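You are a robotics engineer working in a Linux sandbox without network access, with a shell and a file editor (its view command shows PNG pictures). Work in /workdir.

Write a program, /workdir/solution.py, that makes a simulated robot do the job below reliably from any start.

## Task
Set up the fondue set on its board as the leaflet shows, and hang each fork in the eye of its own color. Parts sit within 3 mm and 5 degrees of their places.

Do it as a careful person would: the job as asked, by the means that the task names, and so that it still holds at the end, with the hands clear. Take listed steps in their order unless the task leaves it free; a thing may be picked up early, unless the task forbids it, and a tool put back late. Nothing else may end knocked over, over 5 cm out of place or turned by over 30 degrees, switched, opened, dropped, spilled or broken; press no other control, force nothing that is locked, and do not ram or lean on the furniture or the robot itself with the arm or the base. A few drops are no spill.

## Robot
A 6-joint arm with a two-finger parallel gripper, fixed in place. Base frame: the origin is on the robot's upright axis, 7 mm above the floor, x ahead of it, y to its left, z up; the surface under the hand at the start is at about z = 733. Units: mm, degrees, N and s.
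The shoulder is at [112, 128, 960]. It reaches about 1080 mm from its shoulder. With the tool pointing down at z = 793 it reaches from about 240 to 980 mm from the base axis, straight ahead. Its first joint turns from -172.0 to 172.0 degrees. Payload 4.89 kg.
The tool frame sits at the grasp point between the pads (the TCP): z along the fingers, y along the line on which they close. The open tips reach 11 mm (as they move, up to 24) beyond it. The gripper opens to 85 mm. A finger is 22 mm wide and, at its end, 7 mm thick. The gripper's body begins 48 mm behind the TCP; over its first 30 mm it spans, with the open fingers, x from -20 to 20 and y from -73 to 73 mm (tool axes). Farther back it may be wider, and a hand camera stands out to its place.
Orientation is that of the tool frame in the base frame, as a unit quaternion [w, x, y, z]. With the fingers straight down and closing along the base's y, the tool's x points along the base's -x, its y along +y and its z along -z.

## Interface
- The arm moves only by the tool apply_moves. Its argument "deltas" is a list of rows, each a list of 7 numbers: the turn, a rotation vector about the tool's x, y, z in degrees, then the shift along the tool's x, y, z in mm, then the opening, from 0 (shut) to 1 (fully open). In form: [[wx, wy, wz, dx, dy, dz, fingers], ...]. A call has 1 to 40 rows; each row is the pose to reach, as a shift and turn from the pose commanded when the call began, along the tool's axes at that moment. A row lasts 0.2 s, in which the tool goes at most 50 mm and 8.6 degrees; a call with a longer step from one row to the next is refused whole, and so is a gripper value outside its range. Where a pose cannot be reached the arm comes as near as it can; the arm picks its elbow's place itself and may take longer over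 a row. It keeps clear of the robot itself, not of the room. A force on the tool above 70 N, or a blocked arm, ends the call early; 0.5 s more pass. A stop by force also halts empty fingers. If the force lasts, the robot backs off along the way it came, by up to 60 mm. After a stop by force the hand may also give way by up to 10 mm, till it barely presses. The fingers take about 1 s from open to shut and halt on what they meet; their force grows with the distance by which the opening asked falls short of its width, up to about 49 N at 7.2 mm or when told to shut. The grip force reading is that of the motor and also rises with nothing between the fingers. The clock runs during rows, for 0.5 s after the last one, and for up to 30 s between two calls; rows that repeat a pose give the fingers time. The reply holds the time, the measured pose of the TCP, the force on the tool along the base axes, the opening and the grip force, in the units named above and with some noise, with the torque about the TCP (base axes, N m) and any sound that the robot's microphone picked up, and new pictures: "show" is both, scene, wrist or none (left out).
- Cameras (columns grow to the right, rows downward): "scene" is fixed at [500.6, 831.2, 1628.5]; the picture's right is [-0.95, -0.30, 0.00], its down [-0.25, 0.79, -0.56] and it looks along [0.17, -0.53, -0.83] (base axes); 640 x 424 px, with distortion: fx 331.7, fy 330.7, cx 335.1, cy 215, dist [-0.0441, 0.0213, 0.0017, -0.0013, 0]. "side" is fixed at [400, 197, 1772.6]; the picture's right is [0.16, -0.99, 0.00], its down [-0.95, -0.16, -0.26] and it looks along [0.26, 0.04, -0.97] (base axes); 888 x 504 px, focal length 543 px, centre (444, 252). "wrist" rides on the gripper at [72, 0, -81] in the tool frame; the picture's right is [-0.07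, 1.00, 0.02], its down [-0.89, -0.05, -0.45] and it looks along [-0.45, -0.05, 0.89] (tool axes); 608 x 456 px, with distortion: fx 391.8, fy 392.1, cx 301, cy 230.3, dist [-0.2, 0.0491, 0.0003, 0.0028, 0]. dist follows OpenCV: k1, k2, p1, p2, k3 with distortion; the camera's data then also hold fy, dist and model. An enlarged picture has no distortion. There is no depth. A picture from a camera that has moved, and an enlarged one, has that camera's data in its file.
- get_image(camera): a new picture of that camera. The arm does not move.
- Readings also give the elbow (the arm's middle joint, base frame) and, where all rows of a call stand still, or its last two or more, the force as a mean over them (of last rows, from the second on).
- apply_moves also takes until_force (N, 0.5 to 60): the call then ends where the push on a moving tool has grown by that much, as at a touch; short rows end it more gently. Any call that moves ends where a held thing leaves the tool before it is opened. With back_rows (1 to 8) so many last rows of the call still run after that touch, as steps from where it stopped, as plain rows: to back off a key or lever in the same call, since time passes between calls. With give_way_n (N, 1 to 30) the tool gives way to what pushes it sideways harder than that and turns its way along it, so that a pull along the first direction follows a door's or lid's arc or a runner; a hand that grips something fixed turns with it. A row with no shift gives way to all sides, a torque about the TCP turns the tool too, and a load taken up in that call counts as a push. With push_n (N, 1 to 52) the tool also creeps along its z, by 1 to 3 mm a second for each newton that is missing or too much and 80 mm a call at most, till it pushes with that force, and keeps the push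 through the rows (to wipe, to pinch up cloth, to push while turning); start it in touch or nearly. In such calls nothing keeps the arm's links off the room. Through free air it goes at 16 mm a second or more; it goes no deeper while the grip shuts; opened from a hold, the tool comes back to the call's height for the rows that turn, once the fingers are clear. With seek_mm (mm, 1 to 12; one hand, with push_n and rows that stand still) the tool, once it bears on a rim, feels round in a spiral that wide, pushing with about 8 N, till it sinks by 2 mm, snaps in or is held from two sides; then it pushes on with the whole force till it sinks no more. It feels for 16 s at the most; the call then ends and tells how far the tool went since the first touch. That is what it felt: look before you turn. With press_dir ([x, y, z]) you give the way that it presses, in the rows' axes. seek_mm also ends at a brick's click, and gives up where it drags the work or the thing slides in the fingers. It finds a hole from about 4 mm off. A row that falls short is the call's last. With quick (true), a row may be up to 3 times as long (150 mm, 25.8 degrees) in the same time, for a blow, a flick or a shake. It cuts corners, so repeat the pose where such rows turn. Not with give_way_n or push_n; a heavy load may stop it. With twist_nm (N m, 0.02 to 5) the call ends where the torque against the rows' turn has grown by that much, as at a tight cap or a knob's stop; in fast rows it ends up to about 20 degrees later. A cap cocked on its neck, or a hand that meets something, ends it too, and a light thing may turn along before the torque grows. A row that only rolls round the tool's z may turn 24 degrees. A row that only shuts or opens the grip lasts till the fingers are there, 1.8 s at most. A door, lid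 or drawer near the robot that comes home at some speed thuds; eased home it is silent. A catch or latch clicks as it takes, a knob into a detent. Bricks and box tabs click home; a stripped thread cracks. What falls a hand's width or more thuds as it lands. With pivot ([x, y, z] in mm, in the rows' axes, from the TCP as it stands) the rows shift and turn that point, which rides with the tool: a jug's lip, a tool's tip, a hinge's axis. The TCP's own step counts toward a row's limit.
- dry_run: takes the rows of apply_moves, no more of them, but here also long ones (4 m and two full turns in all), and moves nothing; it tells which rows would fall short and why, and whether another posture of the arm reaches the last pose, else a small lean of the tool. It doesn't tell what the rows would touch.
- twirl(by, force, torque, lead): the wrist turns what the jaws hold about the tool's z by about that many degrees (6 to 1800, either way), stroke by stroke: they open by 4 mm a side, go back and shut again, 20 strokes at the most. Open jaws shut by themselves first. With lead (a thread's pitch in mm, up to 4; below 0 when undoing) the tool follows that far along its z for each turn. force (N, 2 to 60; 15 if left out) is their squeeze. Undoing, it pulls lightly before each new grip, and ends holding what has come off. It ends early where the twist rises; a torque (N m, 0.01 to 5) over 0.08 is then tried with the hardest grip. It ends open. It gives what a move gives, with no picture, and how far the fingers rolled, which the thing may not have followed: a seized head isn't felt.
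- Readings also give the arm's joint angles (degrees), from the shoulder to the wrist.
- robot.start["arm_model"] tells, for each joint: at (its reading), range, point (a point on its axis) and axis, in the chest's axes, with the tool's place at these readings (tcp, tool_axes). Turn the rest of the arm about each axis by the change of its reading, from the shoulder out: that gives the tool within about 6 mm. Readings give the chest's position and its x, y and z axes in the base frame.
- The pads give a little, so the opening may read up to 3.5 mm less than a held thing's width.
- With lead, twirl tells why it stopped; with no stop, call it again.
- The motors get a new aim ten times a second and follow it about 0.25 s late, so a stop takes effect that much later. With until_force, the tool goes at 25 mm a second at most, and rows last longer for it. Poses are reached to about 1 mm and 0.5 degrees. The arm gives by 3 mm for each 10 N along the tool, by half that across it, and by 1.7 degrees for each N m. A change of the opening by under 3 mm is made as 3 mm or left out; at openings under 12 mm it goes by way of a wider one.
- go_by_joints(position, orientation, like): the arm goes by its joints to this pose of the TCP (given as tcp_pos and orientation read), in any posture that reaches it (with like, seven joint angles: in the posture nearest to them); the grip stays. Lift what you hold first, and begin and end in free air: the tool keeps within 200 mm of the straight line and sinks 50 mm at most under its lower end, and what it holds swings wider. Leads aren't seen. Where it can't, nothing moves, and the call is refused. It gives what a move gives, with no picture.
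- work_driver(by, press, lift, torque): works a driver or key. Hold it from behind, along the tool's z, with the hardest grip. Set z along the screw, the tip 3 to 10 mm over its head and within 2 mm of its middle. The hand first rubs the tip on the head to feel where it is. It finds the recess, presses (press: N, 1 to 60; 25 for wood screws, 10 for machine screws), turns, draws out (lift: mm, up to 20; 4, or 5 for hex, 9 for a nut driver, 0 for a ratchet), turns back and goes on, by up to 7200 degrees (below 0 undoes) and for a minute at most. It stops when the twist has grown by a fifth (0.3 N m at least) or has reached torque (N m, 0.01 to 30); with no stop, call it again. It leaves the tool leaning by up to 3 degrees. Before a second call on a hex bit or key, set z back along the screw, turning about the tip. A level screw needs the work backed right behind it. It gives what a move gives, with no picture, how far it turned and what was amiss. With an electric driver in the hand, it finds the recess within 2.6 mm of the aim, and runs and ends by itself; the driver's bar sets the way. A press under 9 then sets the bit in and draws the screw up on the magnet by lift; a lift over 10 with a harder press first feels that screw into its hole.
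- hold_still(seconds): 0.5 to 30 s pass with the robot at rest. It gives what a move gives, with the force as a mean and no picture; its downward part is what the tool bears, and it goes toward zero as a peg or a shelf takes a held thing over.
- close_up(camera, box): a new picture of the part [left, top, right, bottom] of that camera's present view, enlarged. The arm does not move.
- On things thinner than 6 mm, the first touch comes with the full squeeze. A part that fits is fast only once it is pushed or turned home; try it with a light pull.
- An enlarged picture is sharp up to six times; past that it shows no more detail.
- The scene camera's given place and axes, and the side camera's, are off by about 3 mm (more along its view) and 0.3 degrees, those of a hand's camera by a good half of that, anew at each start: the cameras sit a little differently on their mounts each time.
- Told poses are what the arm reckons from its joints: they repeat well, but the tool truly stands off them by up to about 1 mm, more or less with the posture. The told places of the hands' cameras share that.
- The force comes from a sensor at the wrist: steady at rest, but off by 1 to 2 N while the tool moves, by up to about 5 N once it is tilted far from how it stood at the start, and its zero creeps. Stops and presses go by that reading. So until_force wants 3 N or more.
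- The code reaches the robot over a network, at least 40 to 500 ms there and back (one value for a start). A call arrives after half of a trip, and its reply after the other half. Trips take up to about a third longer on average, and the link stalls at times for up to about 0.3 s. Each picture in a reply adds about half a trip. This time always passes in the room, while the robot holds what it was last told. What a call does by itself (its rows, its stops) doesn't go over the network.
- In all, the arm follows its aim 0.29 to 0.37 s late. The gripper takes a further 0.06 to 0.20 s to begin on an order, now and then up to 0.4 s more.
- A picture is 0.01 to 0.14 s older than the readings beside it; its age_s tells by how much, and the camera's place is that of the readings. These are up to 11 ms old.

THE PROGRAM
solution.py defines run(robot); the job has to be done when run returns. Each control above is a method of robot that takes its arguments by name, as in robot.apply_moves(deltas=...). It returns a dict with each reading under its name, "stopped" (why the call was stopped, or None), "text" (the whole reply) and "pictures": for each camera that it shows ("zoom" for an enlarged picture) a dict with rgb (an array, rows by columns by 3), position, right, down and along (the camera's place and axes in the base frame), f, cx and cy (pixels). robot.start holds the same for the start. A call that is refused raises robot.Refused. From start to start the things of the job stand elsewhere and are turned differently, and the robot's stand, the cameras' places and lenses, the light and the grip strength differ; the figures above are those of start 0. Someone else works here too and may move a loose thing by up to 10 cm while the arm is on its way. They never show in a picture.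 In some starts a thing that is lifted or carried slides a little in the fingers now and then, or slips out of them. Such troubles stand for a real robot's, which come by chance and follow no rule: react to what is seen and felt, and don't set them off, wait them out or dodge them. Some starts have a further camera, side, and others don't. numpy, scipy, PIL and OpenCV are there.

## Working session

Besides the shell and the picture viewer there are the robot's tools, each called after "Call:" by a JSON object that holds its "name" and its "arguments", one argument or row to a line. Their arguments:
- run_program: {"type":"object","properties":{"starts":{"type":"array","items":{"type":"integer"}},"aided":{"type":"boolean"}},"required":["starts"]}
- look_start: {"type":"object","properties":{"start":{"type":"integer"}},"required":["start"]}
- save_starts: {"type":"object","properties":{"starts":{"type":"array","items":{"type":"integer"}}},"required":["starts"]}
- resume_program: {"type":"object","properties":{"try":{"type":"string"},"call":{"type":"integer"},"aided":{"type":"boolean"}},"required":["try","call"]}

Start 0 reads:
time: 0.0
tcp_pos: [544.1, -51.9, 978.6]
orientation: [0.0, 0.0, 1.0, 0.0]
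contact_force: [0.0, 0.0, 0.0]
torque: [0.0, 0.0, 0.0]
finger_gap: 85.1
grasp_force: 0.0
joint angles: [-22.1, 1.7, 0.0, 113.1, 114.8, 90.0, -22.1]
elbow: [73.9, 2.1, 1384.8]
chest position: [0.1, 0.1, 960.1]
chest axes: [[1.0, 0.0002, 0.0], [-0.0002, 1.0, 0.0], [0.0, 0.0, 1.0]]
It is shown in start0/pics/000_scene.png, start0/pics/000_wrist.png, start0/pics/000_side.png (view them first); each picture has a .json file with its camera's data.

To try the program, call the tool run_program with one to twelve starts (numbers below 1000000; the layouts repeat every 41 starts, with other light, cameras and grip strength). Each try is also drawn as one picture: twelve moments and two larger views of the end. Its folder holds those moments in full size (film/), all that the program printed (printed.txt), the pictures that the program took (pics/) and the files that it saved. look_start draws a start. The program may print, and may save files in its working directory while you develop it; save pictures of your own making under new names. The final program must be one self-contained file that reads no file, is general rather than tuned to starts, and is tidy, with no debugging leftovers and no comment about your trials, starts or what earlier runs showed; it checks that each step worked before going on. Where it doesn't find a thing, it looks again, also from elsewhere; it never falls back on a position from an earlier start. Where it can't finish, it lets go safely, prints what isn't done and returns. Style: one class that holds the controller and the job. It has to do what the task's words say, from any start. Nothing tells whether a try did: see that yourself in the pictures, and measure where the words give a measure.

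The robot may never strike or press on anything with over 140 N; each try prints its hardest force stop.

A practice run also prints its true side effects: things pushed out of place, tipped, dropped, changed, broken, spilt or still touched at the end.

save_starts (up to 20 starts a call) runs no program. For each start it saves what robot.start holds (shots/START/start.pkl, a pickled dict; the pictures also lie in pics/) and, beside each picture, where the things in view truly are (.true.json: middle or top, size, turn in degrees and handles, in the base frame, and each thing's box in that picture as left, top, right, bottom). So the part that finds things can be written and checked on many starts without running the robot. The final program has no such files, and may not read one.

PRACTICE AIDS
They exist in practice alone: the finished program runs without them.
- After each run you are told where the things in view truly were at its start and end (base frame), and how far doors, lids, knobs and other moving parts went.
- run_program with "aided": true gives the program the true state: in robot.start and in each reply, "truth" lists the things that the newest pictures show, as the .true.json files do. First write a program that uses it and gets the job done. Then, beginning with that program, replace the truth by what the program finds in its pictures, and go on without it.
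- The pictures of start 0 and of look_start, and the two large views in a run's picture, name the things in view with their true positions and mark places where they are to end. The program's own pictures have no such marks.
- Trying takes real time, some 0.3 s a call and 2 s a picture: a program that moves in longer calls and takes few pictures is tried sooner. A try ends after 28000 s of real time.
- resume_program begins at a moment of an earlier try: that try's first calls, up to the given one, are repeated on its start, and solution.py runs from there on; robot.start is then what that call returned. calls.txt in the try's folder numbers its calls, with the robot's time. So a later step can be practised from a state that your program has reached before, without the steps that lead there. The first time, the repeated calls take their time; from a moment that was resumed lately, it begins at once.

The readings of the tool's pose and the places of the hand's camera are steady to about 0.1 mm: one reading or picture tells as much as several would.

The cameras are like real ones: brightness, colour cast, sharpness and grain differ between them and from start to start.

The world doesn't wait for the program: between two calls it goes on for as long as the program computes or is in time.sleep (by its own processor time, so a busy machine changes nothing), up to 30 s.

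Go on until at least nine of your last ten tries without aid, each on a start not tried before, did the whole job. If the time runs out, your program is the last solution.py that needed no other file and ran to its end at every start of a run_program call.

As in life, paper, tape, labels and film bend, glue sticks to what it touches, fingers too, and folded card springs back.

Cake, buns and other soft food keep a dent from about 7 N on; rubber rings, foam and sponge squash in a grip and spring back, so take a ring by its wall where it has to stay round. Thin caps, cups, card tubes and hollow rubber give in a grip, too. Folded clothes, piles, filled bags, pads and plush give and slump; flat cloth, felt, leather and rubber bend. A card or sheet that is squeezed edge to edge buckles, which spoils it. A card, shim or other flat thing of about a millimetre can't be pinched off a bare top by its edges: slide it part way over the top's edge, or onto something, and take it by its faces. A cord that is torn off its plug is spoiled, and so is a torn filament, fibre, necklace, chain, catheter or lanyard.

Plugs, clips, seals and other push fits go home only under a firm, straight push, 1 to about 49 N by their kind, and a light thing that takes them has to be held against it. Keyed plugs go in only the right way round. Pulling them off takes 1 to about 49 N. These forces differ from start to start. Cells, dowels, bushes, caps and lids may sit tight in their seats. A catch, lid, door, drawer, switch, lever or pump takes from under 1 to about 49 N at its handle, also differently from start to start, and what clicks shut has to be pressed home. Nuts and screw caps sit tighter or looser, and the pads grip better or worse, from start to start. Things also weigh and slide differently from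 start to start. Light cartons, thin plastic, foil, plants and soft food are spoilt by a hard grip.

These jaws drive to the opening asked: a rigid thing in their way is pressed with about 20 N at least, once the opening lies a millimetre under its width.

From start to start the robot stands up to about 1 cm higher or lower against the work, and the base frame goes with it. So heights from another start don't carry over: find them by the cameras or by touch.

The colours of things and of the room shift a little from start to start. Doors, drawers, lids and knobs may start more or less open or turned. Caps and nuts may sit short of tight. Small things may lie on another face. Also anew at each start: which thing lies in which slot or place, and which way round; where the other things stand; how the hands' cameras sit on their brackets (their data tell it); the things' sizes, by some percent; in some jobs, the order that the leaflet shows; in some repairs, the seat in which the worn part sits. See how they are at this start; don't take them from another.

```bash
cd /workdir; ls -laR . | head -50; cat start0/pics/*.json; nproc; python3 -V
```

```text
.:
total 16
drwxr-xr-x  4 agent agent 4096 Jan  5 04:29 .
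drwxr-xr-x 22 root  root  4096 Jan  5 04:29 ..
drwxr-xr-x  2 agent agent 4096 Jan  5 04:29 pics
drwxr-xr-x  3 agent agent 4096 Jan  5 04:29 start0

./pics:
total 8
drwxr-xr-x 2 agent agent 4096 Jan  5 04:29 .
drwxr-xr-x 4 agent agent 4096 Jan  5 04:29 ..

./start0:
total 12
drwxr-xr-x 3 agent agent 4096 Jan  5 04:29 .
drwxr-xr-x 4 agent agent 4096 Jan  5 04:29 ..
drwxr-xr-x 2 agent agent 4096 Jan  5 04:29 pics

./start0/pics:
total 1324
drwxr-xr-x 2 agent agent   4096 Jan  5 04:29 .
drwxr-xr-x 3 agent agent   4096 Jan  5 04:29 ..
-rw-r--r-- 1 agent agent    275 Jan  1  1970 000_scene.json
-rw-r--r-- 1 agent agent 379295 Jan  1  1970 000_scene.png
-rw-r--r-- 1 agent agent    196 Jan  1  1970 000_side.json
-rw-r--r-- 1 agent agent 593745 Jan  1  1970 000_side.png
-rw-r--r-- 1 agent agent    271 Jan  1  1970 000_wrist.json
-rw-r--r-- 1 agent agent 357531 Jan  1  1970 000_wrist.png
{"position": [500.6, 831.2, 1628.5], "right": [-0.9529, -0.3032, 0.0], "down": [-0.251, 0.7889, -0.5609], "along": [0.1701, -0.5345, -0.8279], "f": 331.7, "cx": 335.1, "cy": 215.0, "fy": 330.7, "dist": [-0.0441, 0.0213, 0.0017, -0.0013, 0], "model": "radial", "age_s": 0.048}{"position": [400.0, 197.0, 1772.6], "right": [0.1626, -0.9867, 0.0], "down": [-0.9526, -0.1569, -0.2607], "along": [0.2573, 0.0424, -0.9654], "f": 542.7, "cx": 444.0, "cy": 252.0, "age_s": 0.107}{"position": [471.6, -50.4, 1059.1], "right": [0.069, 0.9973, -0.026], "down": [0.8915, -0.0499, 0.4501], "along": [0.4477, -0.0543, -0.8925], "f": 391.8, "cx": 301.0, "cy": 230.3, "fy": 392.1, "dist": [-0.2, 0.0491, 0.0003, 0.0028, 0], "model": "radial", "age_s": 0.032}2
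Python 3.13.15
```

View /workdir/start0/pics/000_scene.png

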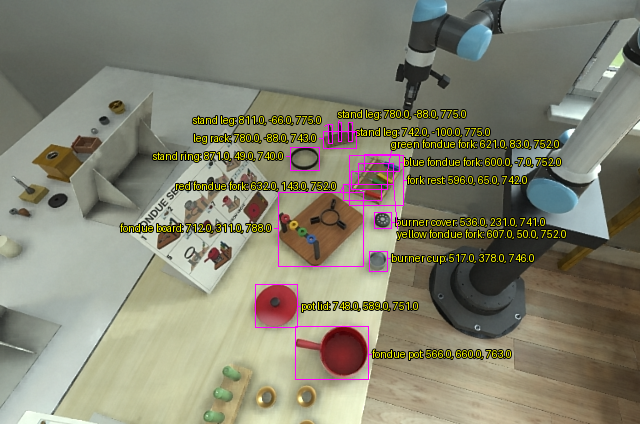

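View /workdir/start0/pics/000_wrist.png

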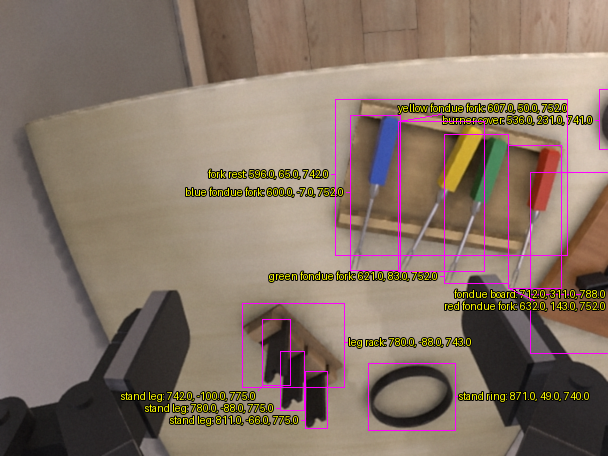

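View /workdir/start0/pics/000_side.png

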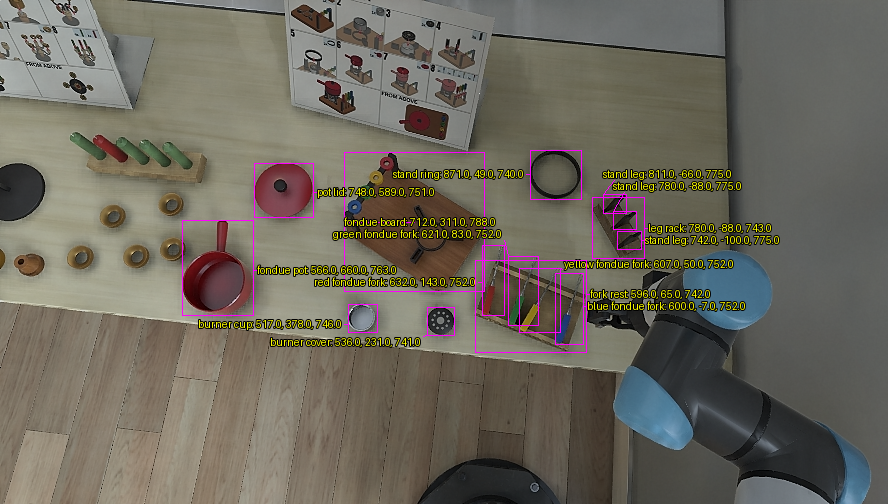

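Call:
{"name": "save_starts", "arguments": {
  "starts": [0,1,2,3,4,5,6,7,8,9,10,11,12,13,14,15,16,17,18,19]
}}

```text
shots/0: start.pkl, pics/000_scene.true.json, pics/000_wrist.true.json, pics/000_side.true.json
shots/1: start.pkl, pics/000_scene.true.json, pics/000_wrist.true.json, pics/000_side.true.json
shots/2: start.pkl, pics/000_scene.true.json, pics/000_wrist.true.json, pics/000_side.true.json
shots/3: start.pkl, pics/000_scene.true.json, pics/000_wrist.true.json, pics/000_side.true.json
shots/4: start.pkl, pics/000_scene.true.json, pics/000_wrist.true.json, pics/000_side.true.json
shots/5: start.pkl, pics/000_scene.true.json, pics/000_wrist.true.json, pics/000_side.true.json
shots/6: start.pkl, pics/000_scene.true.json, pics/000_wrist.true.json, pics/000_side.true.json
shots/7: start.pkl, pics/000_scene.true.json, pics/000_wrist.true.json, pics/000_side.true.json
shots/8: start.pkl, pics/000_scene.true.json, pics/000_wrist.true.json, pics/000_side.true.json
shots/9: start.pkl, pics/000_scene.true.json, pics/000_wrist.true.json, pics/000_side.true.json
shots/10: start.pkl, pics/000_scene.true.json, pics/000_wrist.true.json, pics/000_side.true.json
shots/11: start.pkl, pics/000_scene.true.json, pics/000_wrist.true.json, pics/000_side.true.json
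shots/12: start.pkl, pics/000_scene.true.json, pics/000_wrist.true.json, pics/000_side.true.json
shots/13: start.pkl, pics/000_scene.true.json, pics/000_wrist.true.json, pics/000_side.true.json
shots/14: start.pkl, pics/000_scene.true.json, pics/000_wrist.true.json, pics/000_side.true.json
shots/15: start.pkl, pics/000_scene.true.json, pics/000_wrist.true.json, pics/000_side.true.json
shots/16: start.pkl, pics/000_scene.true.json, pics/000_wrist.true.json, pics/000_side.true.json
shots/17: start.pkl, pics/000_scene.true.json, pics/000_wrist.true.json, pics/000_side.true.json
shots/18: start.pkl, pics/000_scene.true.json, pics/000_wrist.true.json, pics/000_side.true.json
shots/19: start.pkl, pics/000_scene.true.json, pics/000_wrist.true.json, pics/000_side.true.json
```

```bash
cd /workdir; ls shots shots/0 shots/0/pics; cat shots/0/pics/*scene.true.json; python3 -c "
import pickle
d=pickle.load(open('shots/0/start.pkl','rb'))
for k,v in d.items():
    if k!='pictures': print(k,v)
for k,v in d['pictures'].items(): print(k,{a:(b if a!='rgb' else b.shape) for a,b in v.items()})
"; python3 -c "import cv2,scipy,numpy;print(cv2.__version__,scipy.__version__,numpy.__version__)"; pip list 2>/dev/null; free -g
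```

```text
shots:
0
1
10
11
12
13
14
15
16
17
18
19
2
3
4
5
6
7
8
9

shots/0:
pics
start.pkl

shots/0/pics:
000_scene.json
000_scene.png
000_scene.true.json
000_side.json
000_side.png
000_side.true.json
000_wrist.json
000_wrist.png
000_wrist.true.json
{"time_s": 0.0, "things": [{"name": "fondue board", "centre": [712.0, 311.0, 788.0], "size": [237.0, 170.0, 110.0], "yaw": 66.0, "tilt": 0, "foot_top_z": [733.0, 843.0], "box": [278, 192, 363, 266]}, {"name": "burner cup", "centre": [517.0, 378.0, 746.0], "size": [51.0, 51.0, 27.0], "yaw": -168.0, "tilt": 0, "foot_top_z": [733.0, 759.0], "box": [369, 251, 387, 271]}, {"name": "burner cover", "centre": [536.0, 231.0, 741.0], "size": [51.0, 51.0, 17.0], "yaw": 95.0, "tilt": 0, "foot_top_z": [733.0, 749.0], "box": [374, 212, 391, 228]}, {"name": "stand leg", "centre": [742.0, -100.0, 775.0], "size": [23.0, 6.0, 76.0], "yaw": 122.0, "tilt": 0, "foot_top_z": [738.0, 813.0], "box": [348, 122, 352, 141]}, {"name": "stand leg", "centre": [780.0, -88.0, 775.0], "size": [23.0, 6.0, 76.0], "yaw": 124.0, "tilt": 0, "foot_top_z": [738.0, 813.0], "box": [338, 122, 341, 141]}, {"name": "stand leg", "centre": [811.0, -66.0, 775.0], "size": [23.0, 6.0, 76.0], "yaw": 124.0, "tilt": 0, "foot_top_z": [738.0, 813.0], "box": [328, 124, 332, 143]}, {"name": "stand ring", "centre": [871.0, 49.0, 740.0], "size": [102.0, 102.0, 15.0], "yaw": -106.0, "tilt": 0, "foot_top_z": [733.0, 748.0], "box": [290, 147, 319, 170]}, {"name": "fondue pot", "centre": [566.0, 660.0, 763.0], "size": [177.0, 116.0, 60.0], "yaw": -172.0, "tilt": 0, "foot_top_z": [733.0, 792.0], "box": [295, 326, 368, 379]}, {"name": "pot lid", "centre": [748.0, 589.0, 751.0], "size": [117.0, 117.0, 37.0], "yaw": 85.0, "tilt": 0, "foot_top_z": [733.0, 770.0], "box": [255, 284, 297, 327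]}, {"name": "green fondue fork", "centre": [621.0, 83.0, 752.0], "size": [12.0, 12.0, 142.0], "yaw": -103.0, "tilt": 90, "foot_top_z": [746.0, 758.0], "box": [351, 171, 387, 189]}, {"name": "red fondue fork", "centre": [632.0, 143.0, 752.0], "size": [12.0, 12.0, 142.0], "yaw": -95.0, "tilt": 90, "foot_top_z": [746.0, 758.0], "box": [343, 184, 381, 200]}, {"name": "blue fondue fork", "centre": [600.0, -7.0, 752.0], "size": [12.0, 12.0, 142.0], "yaw": -103.0, "tilt": 90, "foot_top_z": [746.0, 758.0], "box": [364, 154, 399, 171]}, {"name": "yellow fondue fork", "centre": [607.0, 50.0, 752.0], "size": [12.0, 12.0, 142.0], "yaw": -113.0, "tilt": 90, "foot_top_z": [746.0, 758.0], "box": [358, 163, 393, 184]}, {"name": "fork rest", "centre": [596.0, 65.0, 742.0], "size": [186.0, 117.0, 18.0], "yaw": -103.0, "tilt": 0, "foot_top_z": [733.0, 750.0], "box": [349, 155, 403, 205]}, {"name": "leg rack", "centre": [780.0, -88.0, 743.0], "size": [114.0, 53.0, 21.0], "yaw": 34.0, "tilt": 0, "foot_top_z": [733.0, 754.0], "box": [323, 131, 356, 148]}]}stopped None
text time: 0.0
tcp_pos: [544.1, -51.9, 978.6]
orientation: [0.0, 0.0, 1.0, 0.0]
contact_force: [0.0, 0.0, 0.0]
torque: [0.0, 0.0, 0.0]
finger_gap: 85.1
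grasp_force: 0.0
joint angles: [-22.1, 1.7, 0.0, 113.1, 114.8, 90.0, -22.1]
elbow: [73.9, 2.1, 1384.8]
chest position: [0.1, 0.1, 960.1]
chest axes: [[1.0, 0.0002, 0.0], [-0.0002, 1.0, 0.0], [0.0, 0.0, 1.0]]
time 0.0
tcp_pos [544.1, -51.9, 978.6]
orientation [0.0, 0.0, 1.0, 0.0]
contact_force [0.0, 0.0, 0.0]
torque [0.0, 0.0, 0.0]
finger_gap 85.1
grasp_force 0.0
joint angles [-22.1, 1.7, 0.0, 113.1, 114.8, 90.0, -22.1]
elbow [73.9, 2.1, 1384.8]
chest position [0.1, 0.1, 960.1]
chest axes [[1.0, 0.0002, 0.0], [-0.0002, 1.0, 0.0], [0.0, 0.0, 1.0]]
arm_model {'at': [-22.12, 1.65, 0.0, 113.13, 114.8, 90.0, -22.12], 'range': [[-170.0, 170.0], [-95.0, 112.0], [0.0, 0.0], [2.0, 164.0], [-66.0, 273.0], [-170.0, 170.0], [-175.0, 175.0]], 'point': [[60.0, 0.0, 0.0], [112.0, 127.8, 0.0], [112.0, 127.8, 0.0], [74.0, 1.9, 424.8], [403.7, -132.1, 260.5], [451.5, -14.5, 260.5], [544.2, -52.1, 160.6]], 'axis': [[0.0, 0.0, 1.0], [0.3765, 0.9264, 0.0], [0.0, 0.0, 0.0], [0.3765, 0.9264, 0.0], [-0.3765, -0.9264, 0.0], [-0.9264, 0.3765, -0.0003], [0.0003, -0.0002, -1.0]], 'slides': [False, False, False, False, False, False, False], 'tcp': [544.2, -52.1, 18.5], 'tool_axes': [[-1.0, -0.0002, -0.0003], [-0.0002, 1.0, -0.0002], [0.0003, -0.0002, -1.0]]}
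scene {'position': array([ 500.6,  831.2, 1628.5]), 'right': array([-0.9529, -0.3032,  0.    ]), 'down': array([-0.251 ,  0.7889, -0.5609]), 'along': array([ 0.1701, -0.5345, -0.8279]), 'f': 331.7, 'cx': 335.1, 'cy': 215.0, 'fy': 330.7, 'dist': array([-0.0441,  0.0213,  0.0017, -0.0013,  0.    ]), 'model': 'radial', 'age_s': 0.048, 'rgb': (424, 640, 3)}
wrist {'position': array([ 471.6,  -50.4, 1059.1]), 'right': array([ 0.069 ,  0.9973, -0.026 ]), 'down': array([ 0.8915, -0.0499,  0.4501]), 'along': array([ 0.4477, -0.0543, -0.8925]), 'f': 391.8, 'cx': 301.0, 'cy': 230.3, 'fy': 392.1, 'dist': array([-0.2   ,  0.0491,  0.0003,  0.0028,  0.    ]), 'model': 'radial', 'age_s': 0.032, 'rgb': (456, 608, 3)}
side {'position': array([ 400. ,  197. , 1772.6]), 'right': array([ 0.1626, -0.9867,  0.    ]), 'down': array([-0.9526, -0.1569, -0.2607]), 'along': array([ 0.2573,  0.0424, -0.9654]), 'f': 542.7, 'cx': 444.0, 'cy': 252.0, 'age_s': 0.107, 'rgb': (504, 888, 3)}
4.12.0 1.16.1 2.3.5
               total        used        free      shared  buff/cache   available
Mem:               3           0           3           0           0           3
Swap:              0           0           0
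```

Call:
{"name": "save_starts", "arguments": {
  "starts": [20,21,22,23,24,25,26,27,28,29,30,31,32,33,34,35,36,37,38,39]
}}

```text
shots/20: start.pkl, pics/000_scene.true.json, pics/000_wrist.true.json, pics/000_side.true.json
shots/21: start.pkl, pics/000_scene.true.json, pics/000_wrist.true.json, pics/000_side.true.json
shots/22: start.pkl, pics/000_scene.true.json, pics/000_wrist.true.json, pics/000_side.true.json
shots/23: start.pkl, pics/000_scene.true.json, pics/000_wrist.true.json, pics/000_side.true.json
shots/24: start.pkl, pics/000_scene.true.json, pics/000_wrist.true.json, pics/000_side.true.json
shots/25: start.pkl, pics/000_scene.true.json, pics/000_wrist.true.json, pics/000_side.true.json
shots/26: start.pkl, pics/000_scene.true.json, pics/000_wrist.true.json, pics/000_side.true.json
shots/27: start.pkl, pics/000_scene.true.json, pics/000_wrist.true.json, pics/000_side.true.json
shots/28: start.pkl, pics/000_scene.true.json, pics/000_wrist.true.json, pics/000_side.true.json
shots/29: start.pkl, pics/000_scene.true.json, pics/000_wrist.true.json, pics/000_side.true.json
shots/30: start.pkl, pics/000_scene.true.json, pics/000_wrist.true.json, pics/000_side.true.json
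shots/31: start.pkl, pics/000_scene.true.json, pics/000_wrist.true.json, pics/000_side.true.json
shots/32: start.pkl, pics/000_scene.true.json, pics/000_wrist.true.json, pics/000_side.true.json
shots/33: start.pkl, pics/000_scene.true.json, pics/000_wrist.true.json, pics/000_side.true.json
shots/34: start.pkl, pics/000_scene.true.json, pics/000_wrist.true.json, pics/000_side.true.json
shots/35: start.pkl, pics/000_scene.true.json, pics/000_wrist.true.json, pics/000_side.true.json
shots/36: start.pkl, pics/000_scene.true.json, pics/000_wrist.true.json, pics/000_side.true.json
shots/37: start.pkl, pics/000_scene.true.json, pics/000_wrist.true.json, pics/000_side.true.json
shots/38: start.pkl, pics/000_scene.true.json, pics/000_wrist.true.json, pics/000_side.true.json
shots/39: start.pkl, pics/000_scene.true.json, pics/000_wrist.true.json, pics/000_side.true.json
```

```bash
cd /workdir; mkdir -p dev v; cat > dev/summ.py <<'E'
import json,pickle,glob,numpy as np,cv2
for s in range(40):
    d=pickle.load(open(f'shots/{s}/start.pkl','rb'))
    T={}
    for f in glob.glob(f'shots/{s}/pics/*.true.json'):
        for t in json.load(open(f))['things']: T[t['name']+str(t['centre'])]=t
    o=[]
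    for t in T.values():
        n=t['name']
        if n in('fondue board','fondue pot','leg rack','fork rest'): o.append((n.split()[-1],[int(x) for x in t['centre'][:2]],int(t['yaw']),int(t['size'][0])))
    z=[t['foot_top_z'][0] for t in T.values() if t['name']=='fondue board']
    print(s,len(T),'side' in d['pictures'],[int(x) for x in d['tcp_pos']],z,*[' '.join(map(str,x)) for x in sorted(o)])
ims=[pickle.load(open(f'shots/{s}/start.pkl','rb'))['pictures']['scene']['rgb'] for s in range(1,10)]
cv2.imwrite('v/a.jpg',np.vstack([np.hstack(ims[i*3:i*3+3]) for i in range(3)])[...,::-1])
E
python3 dev/summ.py
```

```text
0 15 True [544, -51, 978] [733.0] board [712, 311] 66 237 pot [566, 660] -172 177 rack [780, -88] 34 114 rest [596, 65] -103 186
1 13 True [418, 427, 1015] [739.0] board [840, 278] -88 231 pot [757, 576] 93 173
2 13 True [463, 269, 1059] [737.0] board [743, 232] 102 237 pot [615, 535] -51 178
3 14 True [507, -68, 1059] [735.0] board [871, 322] -110 242 pot [738, 651] -92 181 rest [712, 103] -97 185
4 14 True [583, 111, 1094] [745.0] board [709, 234] -106 231 pot [552, 531] 111 173 rest [628, -58] -91 169
5 15 True [474, -79, 1008] [740.0] board [798, 89] -109 246 pot [865, 429] -69 185 rack [662, -293] -7 118 rest [579, -89] -105 167
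6 15 True [514, -372, 1055] [737.0] board [643, 148] -99 248 pot [637, 468] -20 186 rack [759, -249] -27 119 rest [554, -100] -108 179
7 14 True [521, -318, 1082] [747.0] board [896, 47] 89 236 pot [719, 342] -162 177 rest [684, -231] -90 175
8 15 True [464, -73, 985] [738.0] board [692, 67] -68 234 pot [818, 433] -154 175 rack [698, -245] -25 112 rest [527, -167] -100 190
9 14 True [454, -326, 1095] [748.0] board [739, 125] 4 232 pot [633, 450] 97 173 rest [579, -180] -87 183
10 14 True [479, -143, 1030] [737.0] board [876, 253] -106 235 pot [723, 514] -136 176 rest [725, -68] -78 180
11 16 True [513, 374, 979] [736.0] board [761, 168] -89 237 pot [602, 478] 108 177
12 14 True [515, -141, 1026] [735.0] board [886, 223] -17 238 pot [741, 521] -6 179 rest [719, -29] -86 181
13 13 True [311, 391, 1082] [731.0] board [831, 347] 162 243 pot [900, 522] 0 182
14 14 True [465, -288, 1023] [749.0] board [791, 178] -70 249 pot [714, 515] -103 186 rest [646, -47] -102 165
15 13 True [405, -247, 1053] [747.0] board [803, 245] -74 242 pot [918, 559] 67 181
16 14 True [549, 111, 1014] [747.0] board [797, 252] -96 234 pot [843, 581] 98 176 rest [711, -12] -72 182
17 13 True [462, -202, 1065] [750.0] board [913, 244] 158 246 pot [989, 461] 178 184
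18 16 True [604, 62, 1005] [743.0] board [545, -355] -130 247 pot [638, -29] -155 185
19 14 True [470, -151, 1010] [739.0] board [779, 151] 94 245 pot [814, 464] 24 183 rack [785, -219] 34 117
20 15 True [506, -244, 989] [744.0] board [815, 237] 109 238 pot [640, 616] -155 178 rack [837, -75] -2 114 rest [655, -12] -84 178
21 15 True [553, -315, 1060] [739.0] board [785, 179] -102 245 pot [630, 511] 67 183 rack [821, -203] 6 117 rest [632, -96] -91 170
22 14 True [405, -246, 994] [743.0] board [763, 295] -91 248 pot [862, 654] -87 186 rest [665, -37] -89 177
23 15 True [606, -194, 1022] [737.0] board [850, 319] 17 232 pot [727, 558] -50 174 rack [893, -58] -26 111 rest [650, 50] -100 169
24 14 True [485, -140, 983] [732.0] board [656, 196] -88 232 pot [587, 482] -91 174 rack [810, -198] -9 111
25 14 True [533, 169, 1041] [746.0] board [870, 254] -92 243 pot [671, 574] -179 182 rest [772, 6] -100 186
26 14 True [482, -84, 1069] [733.0] board [827, 209] 14 235 pot [894, 500] -6 176 rest [688, -21] -87 190
27 14 True [557, 64, 1001] [748.0] board [844, 319] -111 240 pot [940, 524] 120 180 rest [686, -25] -87 183
28 14 True [457, -55, 1007] [736.0] board [737, 194] -86 236 pot [774, 535] 169 177 rack [722, -211] 52 113
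29 15 True [472, -265, 1021] [730.0] board [719, 218] -108 242 pot [826, 486] 98 182 rack [787, -153] -12 116 rest [573, -85] -85 181
30 13 True [322, 391, 1069] [744.0] board [786, 316] 82 240 pot [813, 583] 153 180
31 14 True [116, -479, 1030] [736.0] board [532, -303] -124 242 pot [220, -373] -3 182 rack [252, -557] -75 116
32 14 True [534, 279, 1016] [742.0] board [858, 277] -77 247 pot [869, 599] 62 185 rest [704, -5] -84 171
33 15 True [567, 175, 994] [736.0] board [782, 364] -160 238 pot [607, 640] -96 178 rack [820, 18] 34 114 rest [600, 23] -86 175
34 14 True [536, 160, 1052] [738.0] board [717, 276] -90 231 pot [704, 572] -92 173 rest [630, -57] -76 180
35 15 True [623, 3, 1028] [732.0] board [712, 269] 92 236 pot [851, 637] -57 177 rack [843, -53] 2 113 rest [606, 14] -75 175
36 15 True [568, -125, 1075] [742.0] board [720, 202] -74 237 pot [615, 508] -172 177 rack [768, -166] 8 114 rest [607, -42] -103 166
37 14 True [601, 7, 1049] [749.0] board [871, 100] -69 233 pot [779, 465] -100 175 rest [696, -127] -100 171
38 13 True [345, 415, 1010] [743.0] board [723, 378] -180 236 pot [584, 682] -88 177
39 15 True [598, 72, 1008] [738.0] board [688, 283] -59 237 pot [581, 590] -55 178 rack [738, -76] -16 114 rest [591, 7] -109 166
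```

View /workdir/v/a.jpg

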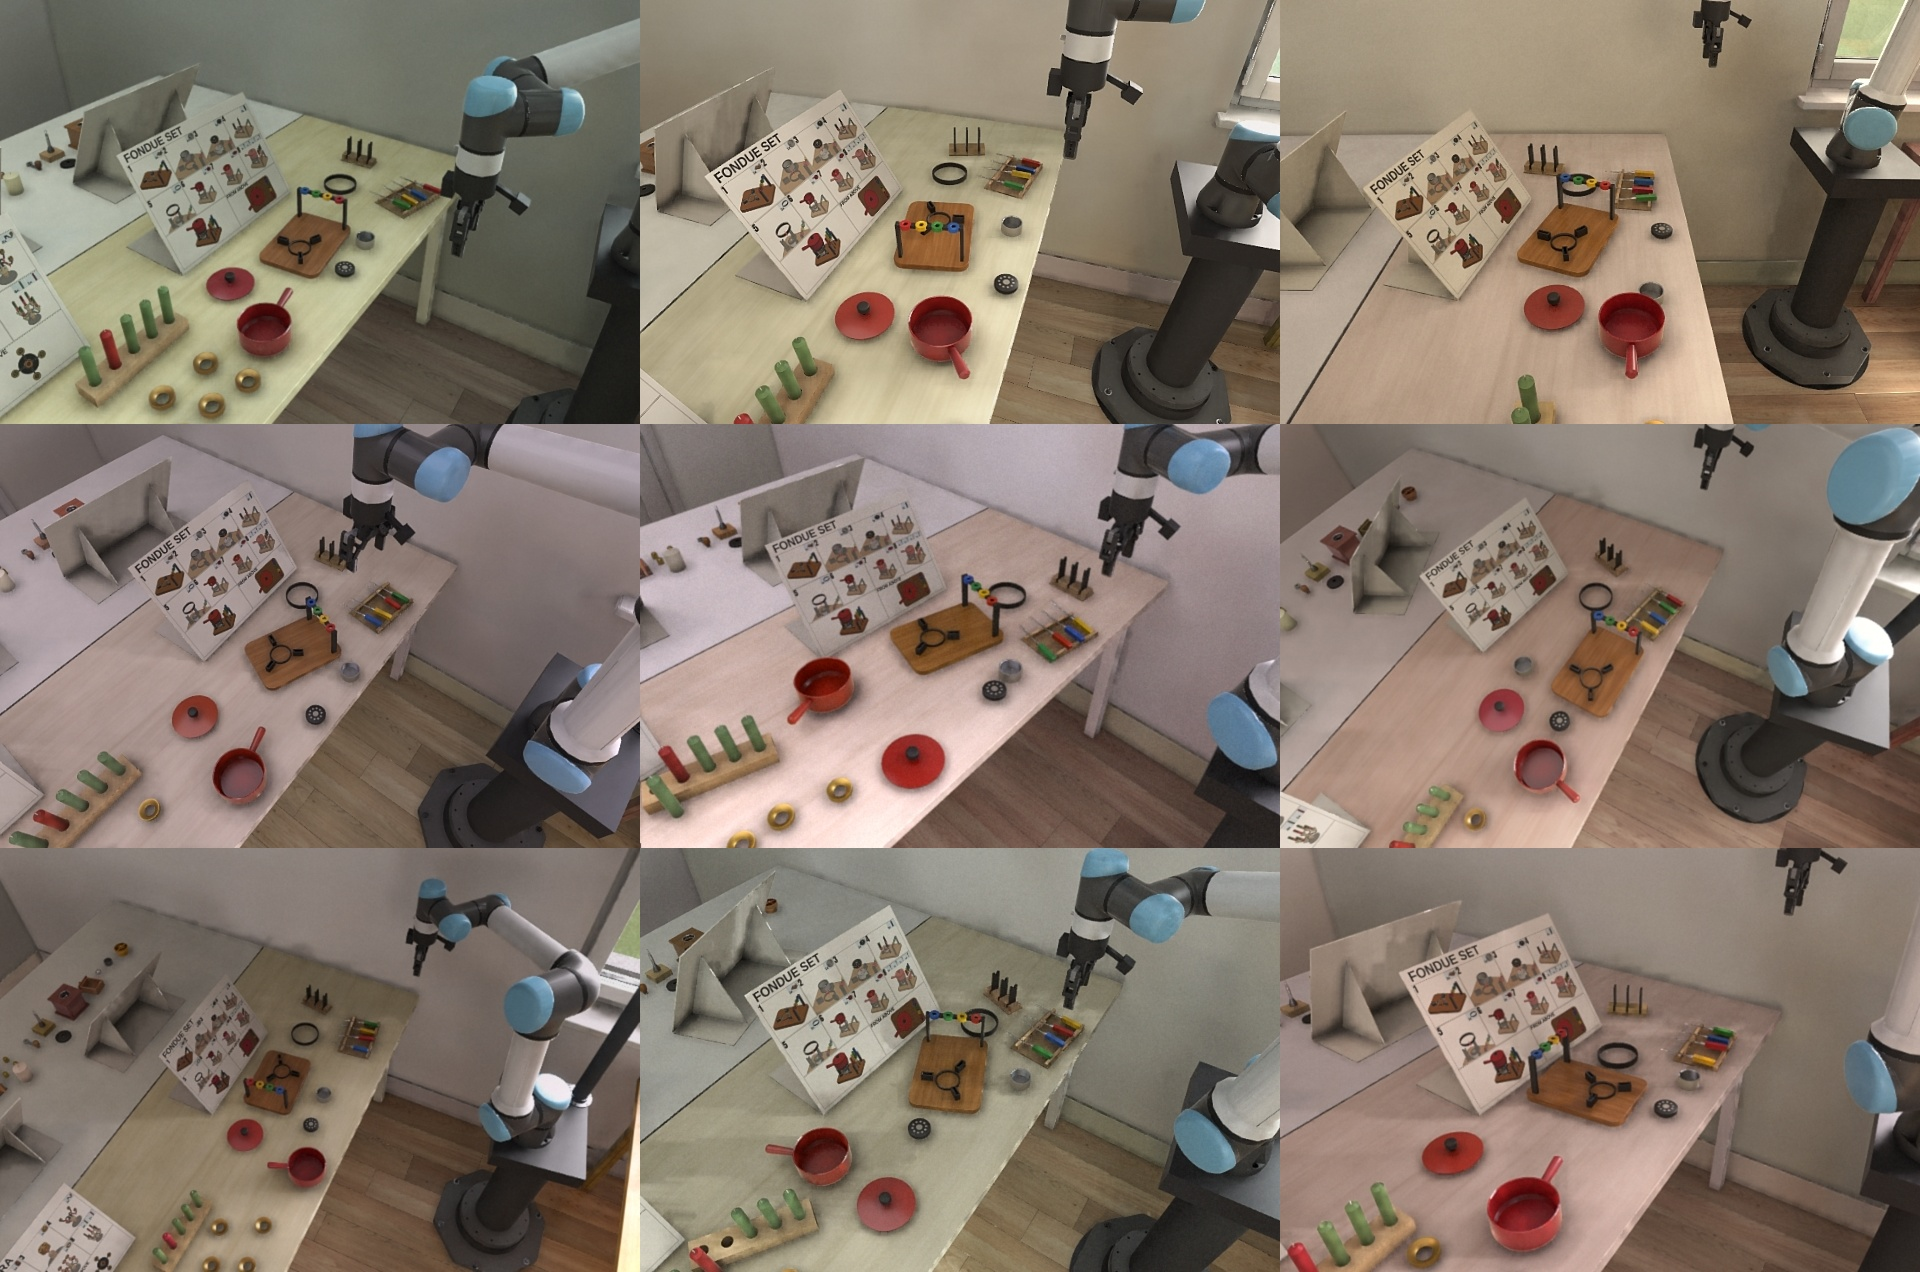

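```bash
cd /workdir; cat > dev/base.py <<'E'
import numpy as np, cv2, pickle
from scipy.spatial.transform import Rotation as Rot
def pose(r):
    w,x,y,z=r['orientation']; return np.array(r['tcp_pos'],float),Rot.from_quat([x,y,z,w]).as_matrix()
def down(yaw,pitch=0):
    return Rot.from_euler('z',yaw,degrees=True).as_matrix()@np.diag([-1.,1,-1])@Rot.from_euler('y',pitch,degrees=True).as_matrix()
class B:
    def __init__(s,robot):
        s.r=robot; s.last=robot.start; s.p,s.R=pose(s.last); s.g=1.0; s.n=0
    def go(s,p,R=None,g=None,step=45,**k):
        R=s.R if R is None else R
        if g is not None: s.g=g
        p=np.array(p,float)
        d=s.R.T@(p-s.p); w=Rot.from_matrix(s.R.T@R).as_rotvec(degrees=True)
        n=max(1,int(np.ceil(max(np.linalg.norm(d)/step,np.linalg.norm(w)/8))))
        rows=[[*(w*i/n),*(d*i/n),s.g] for i in range(1,n+1)]
        s.last=s.r.apply_moves(deltas=[[float(x) for x in r] for r in rows],**k)
        s.p,s.R=p,R
        print('go',p.round(1),s.last['text'].replace('\n','; '))
        return s.last
    def save(s,name,r):
        pickle.dump(r,open(name+'.pkl','wb'))
    def proj(s,c,P):
        d=np.array(P)-c['position']; z=d@c['along']
        return c['cx']+c['f']*(d@c['right'])/z, c['cy']+c['f']*(d@c['down'])/z
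E
cat dev/base.py > solution.py; cat >> solution.py <<'E'
def run(robot):
    b=B(robot)
    r=robot.close_up(camera='side',box=[270,0,510,160]); b.save('leaf_side',r); print(r['text'],{k:v for k,v in r['pictures']['zoom'].items() if k!='rgb'},r['pictures']['zoom']['rgb'].shape, r.keys())
    b.go([760,330,1060],down(0,-30))
    b.save('leaf0',robot.get_image(camera='wrist'))
    for i,bx in enumerate([[100,60,330,230],[280,60,510,230],[100,190,330,360],[280,190,510,360]]):
        b.save(f'leaf{i+1}',robot.close_up(camera='wrist',box=bx))
    print(b.last.get('truth'))
    b.go([700,311,960],down(0,20))
    r=robot.get_image(camera='wrist');b.save('board',r)
    print(r.get('truth'))
E
```

```text
(no output)
```

Call:
{"name": "run_program", "arguments": {
  "starts": [0],
  "aided": true
}}

```text
start 0: the program ran to its end; ended at 10 s after 9 calls; force stops 0; side effects: none; picture: runs/003_start0/film.png
truly, at the start (base frame, mm): fondue board middle [712.0, 311.0, 788.0], turned 66.0 degrees; burner cup middle [517.0, 378.0, 746.0], turned -168.0 degrees; burner cover middle [536.0, 231.0, 741.0], turned 95.0 degrees; stand leg middle [742.0, -100.0, 775.0], turned 122.0 degrees; stand leg middle [780.0, -88.0, 775.0], turned 124.0 degrees; stand leg middle [811.0, -66.0, 775.0], turned 124.0 degrees; stand ring middle [871.0, 49.0, 740.0], turned -106.0 degrees; fondue pot middle [566.0, 660.0, 763.0], turned -172.0 degrees; pot lid middle [748.0, 589.0, 751.0], turned 85.0 degrees; green fondue fork middle [621.0, 83.0, 752.0], turned -103.0 degrees; red fondue fork middle [632.0, 143.0, 752.0], turned -95.0 degrees; blue fondue fork middle [600.0, -7.0, 752.0], turned -103.0 degrees; yellow fondue fork middle [607.0, 50.0,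 752.0], turned -113.0 degrees; fork rest middle [596.0, 65.0, 742.0], turned -103.0 degrees; leg rack middle [780.0, -88.0, 743.0], turned 34.0 degrees
truly, at the end (base frame, mm): fondue board middle [712.0, 311.0, 788.0], turned 66.0 degrees; burner cup middle [517.0, 378.0, 746.0], turned -168.0 degrees; burner cover middle [536.0, 231.0, 741.0], turned 95.0 degrees; stand leg middle [742.0, -100.0, 775.0], turned 122.0 degrees; stand leg middle [780.0, -88.0, 775.0], turned 124.0 degrees; stand leg middle [811.0, -66.0, 775.0], turned 124.0 degrees; stand ring middle [871.0, 49.0, 740.0], turned -106.0 degrees; fondue pot middle [566.0, 660.0, 763.0], turned -172.0 degrees; pot lid middle [748.0, 589.0, 751.0], turned 85.0 degrees; green fondue fork middle [621.0, 83.0, 752.0], turned -103.0 degrees; red fondue fork middle [632.0, 143.0, 752.0], turned -95.0 degrees; blue fondue fork middle [600.0, -7.0, 752.0], turned -103.0 degrees; yellow fondue fork middle [607.0, 50.0, 752.0], turned -113.0 degrees; fork rest middle [596.0, 65.0, 742.0], turned -103.0 degrees; fondue leaflet middle [1005.0, 416.0, 855.0], turned -97.0 degrees
, 0.0]; contact_force: [1.3, -0.3, 0.2]; torque: [0.02, 0.13, -0.04]; finger_gap: 85.1; grasp_force: 0.0; joint angles: [13.5, 43.5, 0.0, 53.4, 77.4, 85.4, 12.7]; elbow: [343.1, 75.0, 1268.0]; joints allow a turn about the tool's z of: [160.0, -180.0]; chest position: [0.1, 0.1, 960.1]; chest axes: [[1.0, 0.0, 0.0], [0.0, 1.0, 0.0], [0.0, 0.0, 1.0]]
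[{'name': 'fondue board', 'centre': [712.0, 311.0, 788.0], 'size': [237.0, 170.0, 110.0], 'yaw': 66.0, 'tilt': 0, 'foot_top_z': [733.0, 843.0]}, {'name': 'burner cup', 'centre': [517.0, 378.0, 746.0], 'size': [51.0, 51.0, 27.0], 'yaw': -168.0, 'tilt': 0, 'foot_top_z': [733.0, 759.0]}, {'name': 'burner cover', 'centre': [536.0, 231.0, 741.0], 'size': [51.0, 51.0, 17.0], 'yaw': 95.0, 'tilt': 0, 'foot_top_z': [733.0, 749.0]}, {'name': 'stand leg', 'centre': [742.0, -100.0, 775.0], 'size': [23.0, 6.0, 76.0], 'yaw': 122.0, 'tilt': 0, 'foot_top_z': [738.0, 813.0]}, {'name': 'stand leg', 'centre': [780.0, -88.0, 775.0], 'size': [23.0, 6.0, 76.0], 'yaw': 124.0, 'tilt': 0, 'foot_top_z': [738.0, 813.0]}, {'name': 'stand leg', 'centre': [811.0, -66.0, 775.0], 'size': [23.0, 6.0, 76.0], 'yaw': 124.0, 'tilt': 0, 'foot_top_z': [738.0, 813.0]}, {'name': 'stand ring', 'centre': [871.0, 49.0, 740.0], 'size': [102.0, 102.0, 15.0], 'yaw': -106.0, 'tilt': 0, 'foot_top_z': [733.0, 748.0]}, {'name': 'fondue pot', 'centre': [566.0, 660.0, 763.0], 'size': [177.0, 116.0, 60.0], 'yaw': -172.0, 'tilt': 0, 'foot_top_z': [733.0, 792.0]}, {'name': 'pot lid', 'centre': [748.0, 589.0, 751.0], 'size': [117.0, 117.0, 37.0], 'yaw': 85.0, 'tilt': 0, 'foot_top_z': [733.0, 770.0]}, {'name': 'green fondue fork', 'centre': [621.0, 83.0, 752.0], 'size': [12.0, 12.0, 142.0], 'yaw': -103.0, 'tilt': 90, 'foot_top_z': [746.0, 758.0]}, {'name': 'red fondue fork', 'centre': [632.0, 143.0, 752.0], 'size': [12.0, 12.0, 142.0], 'yaw': -95.0, 'tilt': 90, 'foot_top_z': [746.0, 758.0]}, {'name': 'blue fondue fork', 'centre': [600.0, -7.0, 752.0], 'size': [12.0, 12.0, 142.0], 'yaw': -103.0, 'tilt': 90, 'foot_top_z': [746.0, 758.0]}, {'name': 'yellow fondue fork', 'centre': [607.0, 50.0, 752.0], 'size': [12.0, 12.0, 142.0],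 'yaw': -113.0, 'tilt': 90, 'foot_top_z': [746.0, 758.0]}, {'name': 'fork rest', 'centre': [596.0, 65.0, 742.0], 'size': [186.0, 117.0, 18.0], 'yaw': -103.0, 'tilt': 0, 'foot_top_z': [733.0, 750.0]}, {'name': 'fondue leaflet', 'centre': [1005.0, 416.0, 855.0], 'size': [388.0, 178.0, 245.0], 'yaw': -97.0, 'tilt': 0, 'foot_top_z': [733.0, 978.0]}]
```

```bash
cd /workdir; ls runs/003_start0 runs/003_start0/pics; head -c 1500 runs/003_start0/printed.txt; cat runs/003_start0/calls.txt | cut -c1-200; python3 -c "
import pickle,cv2,numpy as np
L=[pickle.load(open(f'runs/003_start0/leaf{i}.pkl','rb'))['pictures'] for i in range(5)]
print([list(l.values())[0]['rgb'].shape for l in L])
z=[l['zoom']['rgb'] for l in L[1:]]
print({k:v for k,v in L[1]['zoom'].items() if k!='rgb'})
print({k:v for k,v in L[0]['wrist'].items() if k!='rgb'})
cv2.imwrite('v/a.jpg',np.vstack([np.hstack(z[:2]),np.hstack(z[2:])])[...,::-1])
"
```

```text
runs/003_start0:
board.pkl
calls.txt
film
film.png
leaf0.pkl
leaf1.pkl
leaf2.pkl
leaf3.pkl
leaf4.pkl
leaf_side.pkl
pics
printed.txt
solution.py

runs/003_start0/pics:
000_scene.json
000_scene.png
000_side.json
000_side.png
000_wrist.json
000_wrist.png
001_zoom.json
001_zoom.png
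003_wrist.json
003_wrist.png
004_zoom.json
004_zoom.png
005_zoom.json
005_zoom.png
007_zoom.json
007_zoom.png
008_zoom.json
008_zoom.png
010_wrist.json
010_wrist.png
3.15 times; it has an f, cx and cy of its own {'position': array([ 400. ,  197. , 1772.6]), 'right': array([ 0.1626, -0.9867,  0.    ]), 'down': array([-0.9526, -0.1569, -0.2607]), 'along': array([ 0.2573,  0.0424, -0.9654]), 'f': 1709.5, 'cx': 614.1, 'cy': 793.8, 'age_s': 0.098} (504, 888, 3) dict_keys(['stopped', 'text', '3.15 times; it has an f, cx and cy of its own', 'truth', 'pictures'])
go [ 760.  330. 1060.] time: 4.2; tcp_pos: [760.0, 329.5, 1059.6]; orientation: [0.26, 0.0, 0.966, 0.001]; contact_force: [0.6, -0.7, 0.0]; torque: [0.12, 0.09, 0.05]; finger_gap: 85.1; grasp_force: 0.1; joint angles: [18.0, 26.7, 0.0, 81.0, 136.7, 98.8, 15.7]; elbow: [239.0, 65.9, 1339.9]; joints allow a turn about the tool's z of: [160.0, -190.0]; chest position: [0.1, 0.1, 960.1]; chest axes: [[1.0, 0.0, 0.0], [0.0, 1.0, 0.0], [0.0, 0.0, 1.0]]
[{'name': 'fondue board', 'centre': [712.0, 311.0, 788.0], 'size': [237.0, 170.0, 110.0], 'yaw': 66.0, 'tilt': 0, 'foot_top_z': [733.0, 843.0]}, {'name': 'burner cup', 'centre': [517.0, 378.0, 746.0], 'size': [51.0, 51.0, 27.0], 'yaw': -168.0, 'tilt': 0, 'foot_top_z': [733.0, 759.0]}, {'name': 'burner cover', 'centre': [536.0, 231.0, 741.0], 'size': [51.0, 51.0, 17.0], 'yaw': 95.0, 'tilt': 0, 'foot_top_z': [733.0, 749.0]}, {'name': 'stand leg', 'centre': [742.0, -100.0, 775.0], 'size': [23.0, 6.0, 76.0], 'yaw': 122.0, 'tilt': 0, 'foot_top_z': [738.0, 813.0]}, {'name': 'stand leg', 'centre': [780.0, -88.0, 775.0], 'size': [23.0, 6.0, 76.0], 'yaw'1 0.2 s close_up
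2 4.2 s apply_moves
3 4.5 s get_image
4 4.9 s close_up
5 5.2 s close_up
6 5.6 s close_up
7 6.0 s close_up
8 9.3 s apply_moves
9 9.6 s get_image
[(456, 608, 3), (454, 608, 3), (454, 608, 3), (454, 608, 3), (454, 608, 3)]
{'position': array([ 656.6,  330.5, 1093.1]), 'right': array([0.0718, 0.9973, 0.014 ]), 'down': array([ 0.5453, -0.051 ,  0.8368]), 'along': array([ 0.8352, -0.0525, -0.5474]), 'f': 938.3, 'cx': 536.3, 'cy': 453.9, 'age_s': 0.045}
{'position': array([ 656.6,  330.5, 1093.1]), 'right': array([0.0719, 0.9973, 0.0141]), 'down': array([ 0.5452, -0.0511,  0.8368]), 'along': array([ 0.8353, -0.0524, -0.5474]), 'f': 391.8, 'cx': 301.0, 'cy': 230.3, 'fy': 392.1, 'dist': array([-0.2   ,  0.0491,  0.0003,  0.0028,  0.    ]), 'model': 'radial', 'age_s': 0.031}
```

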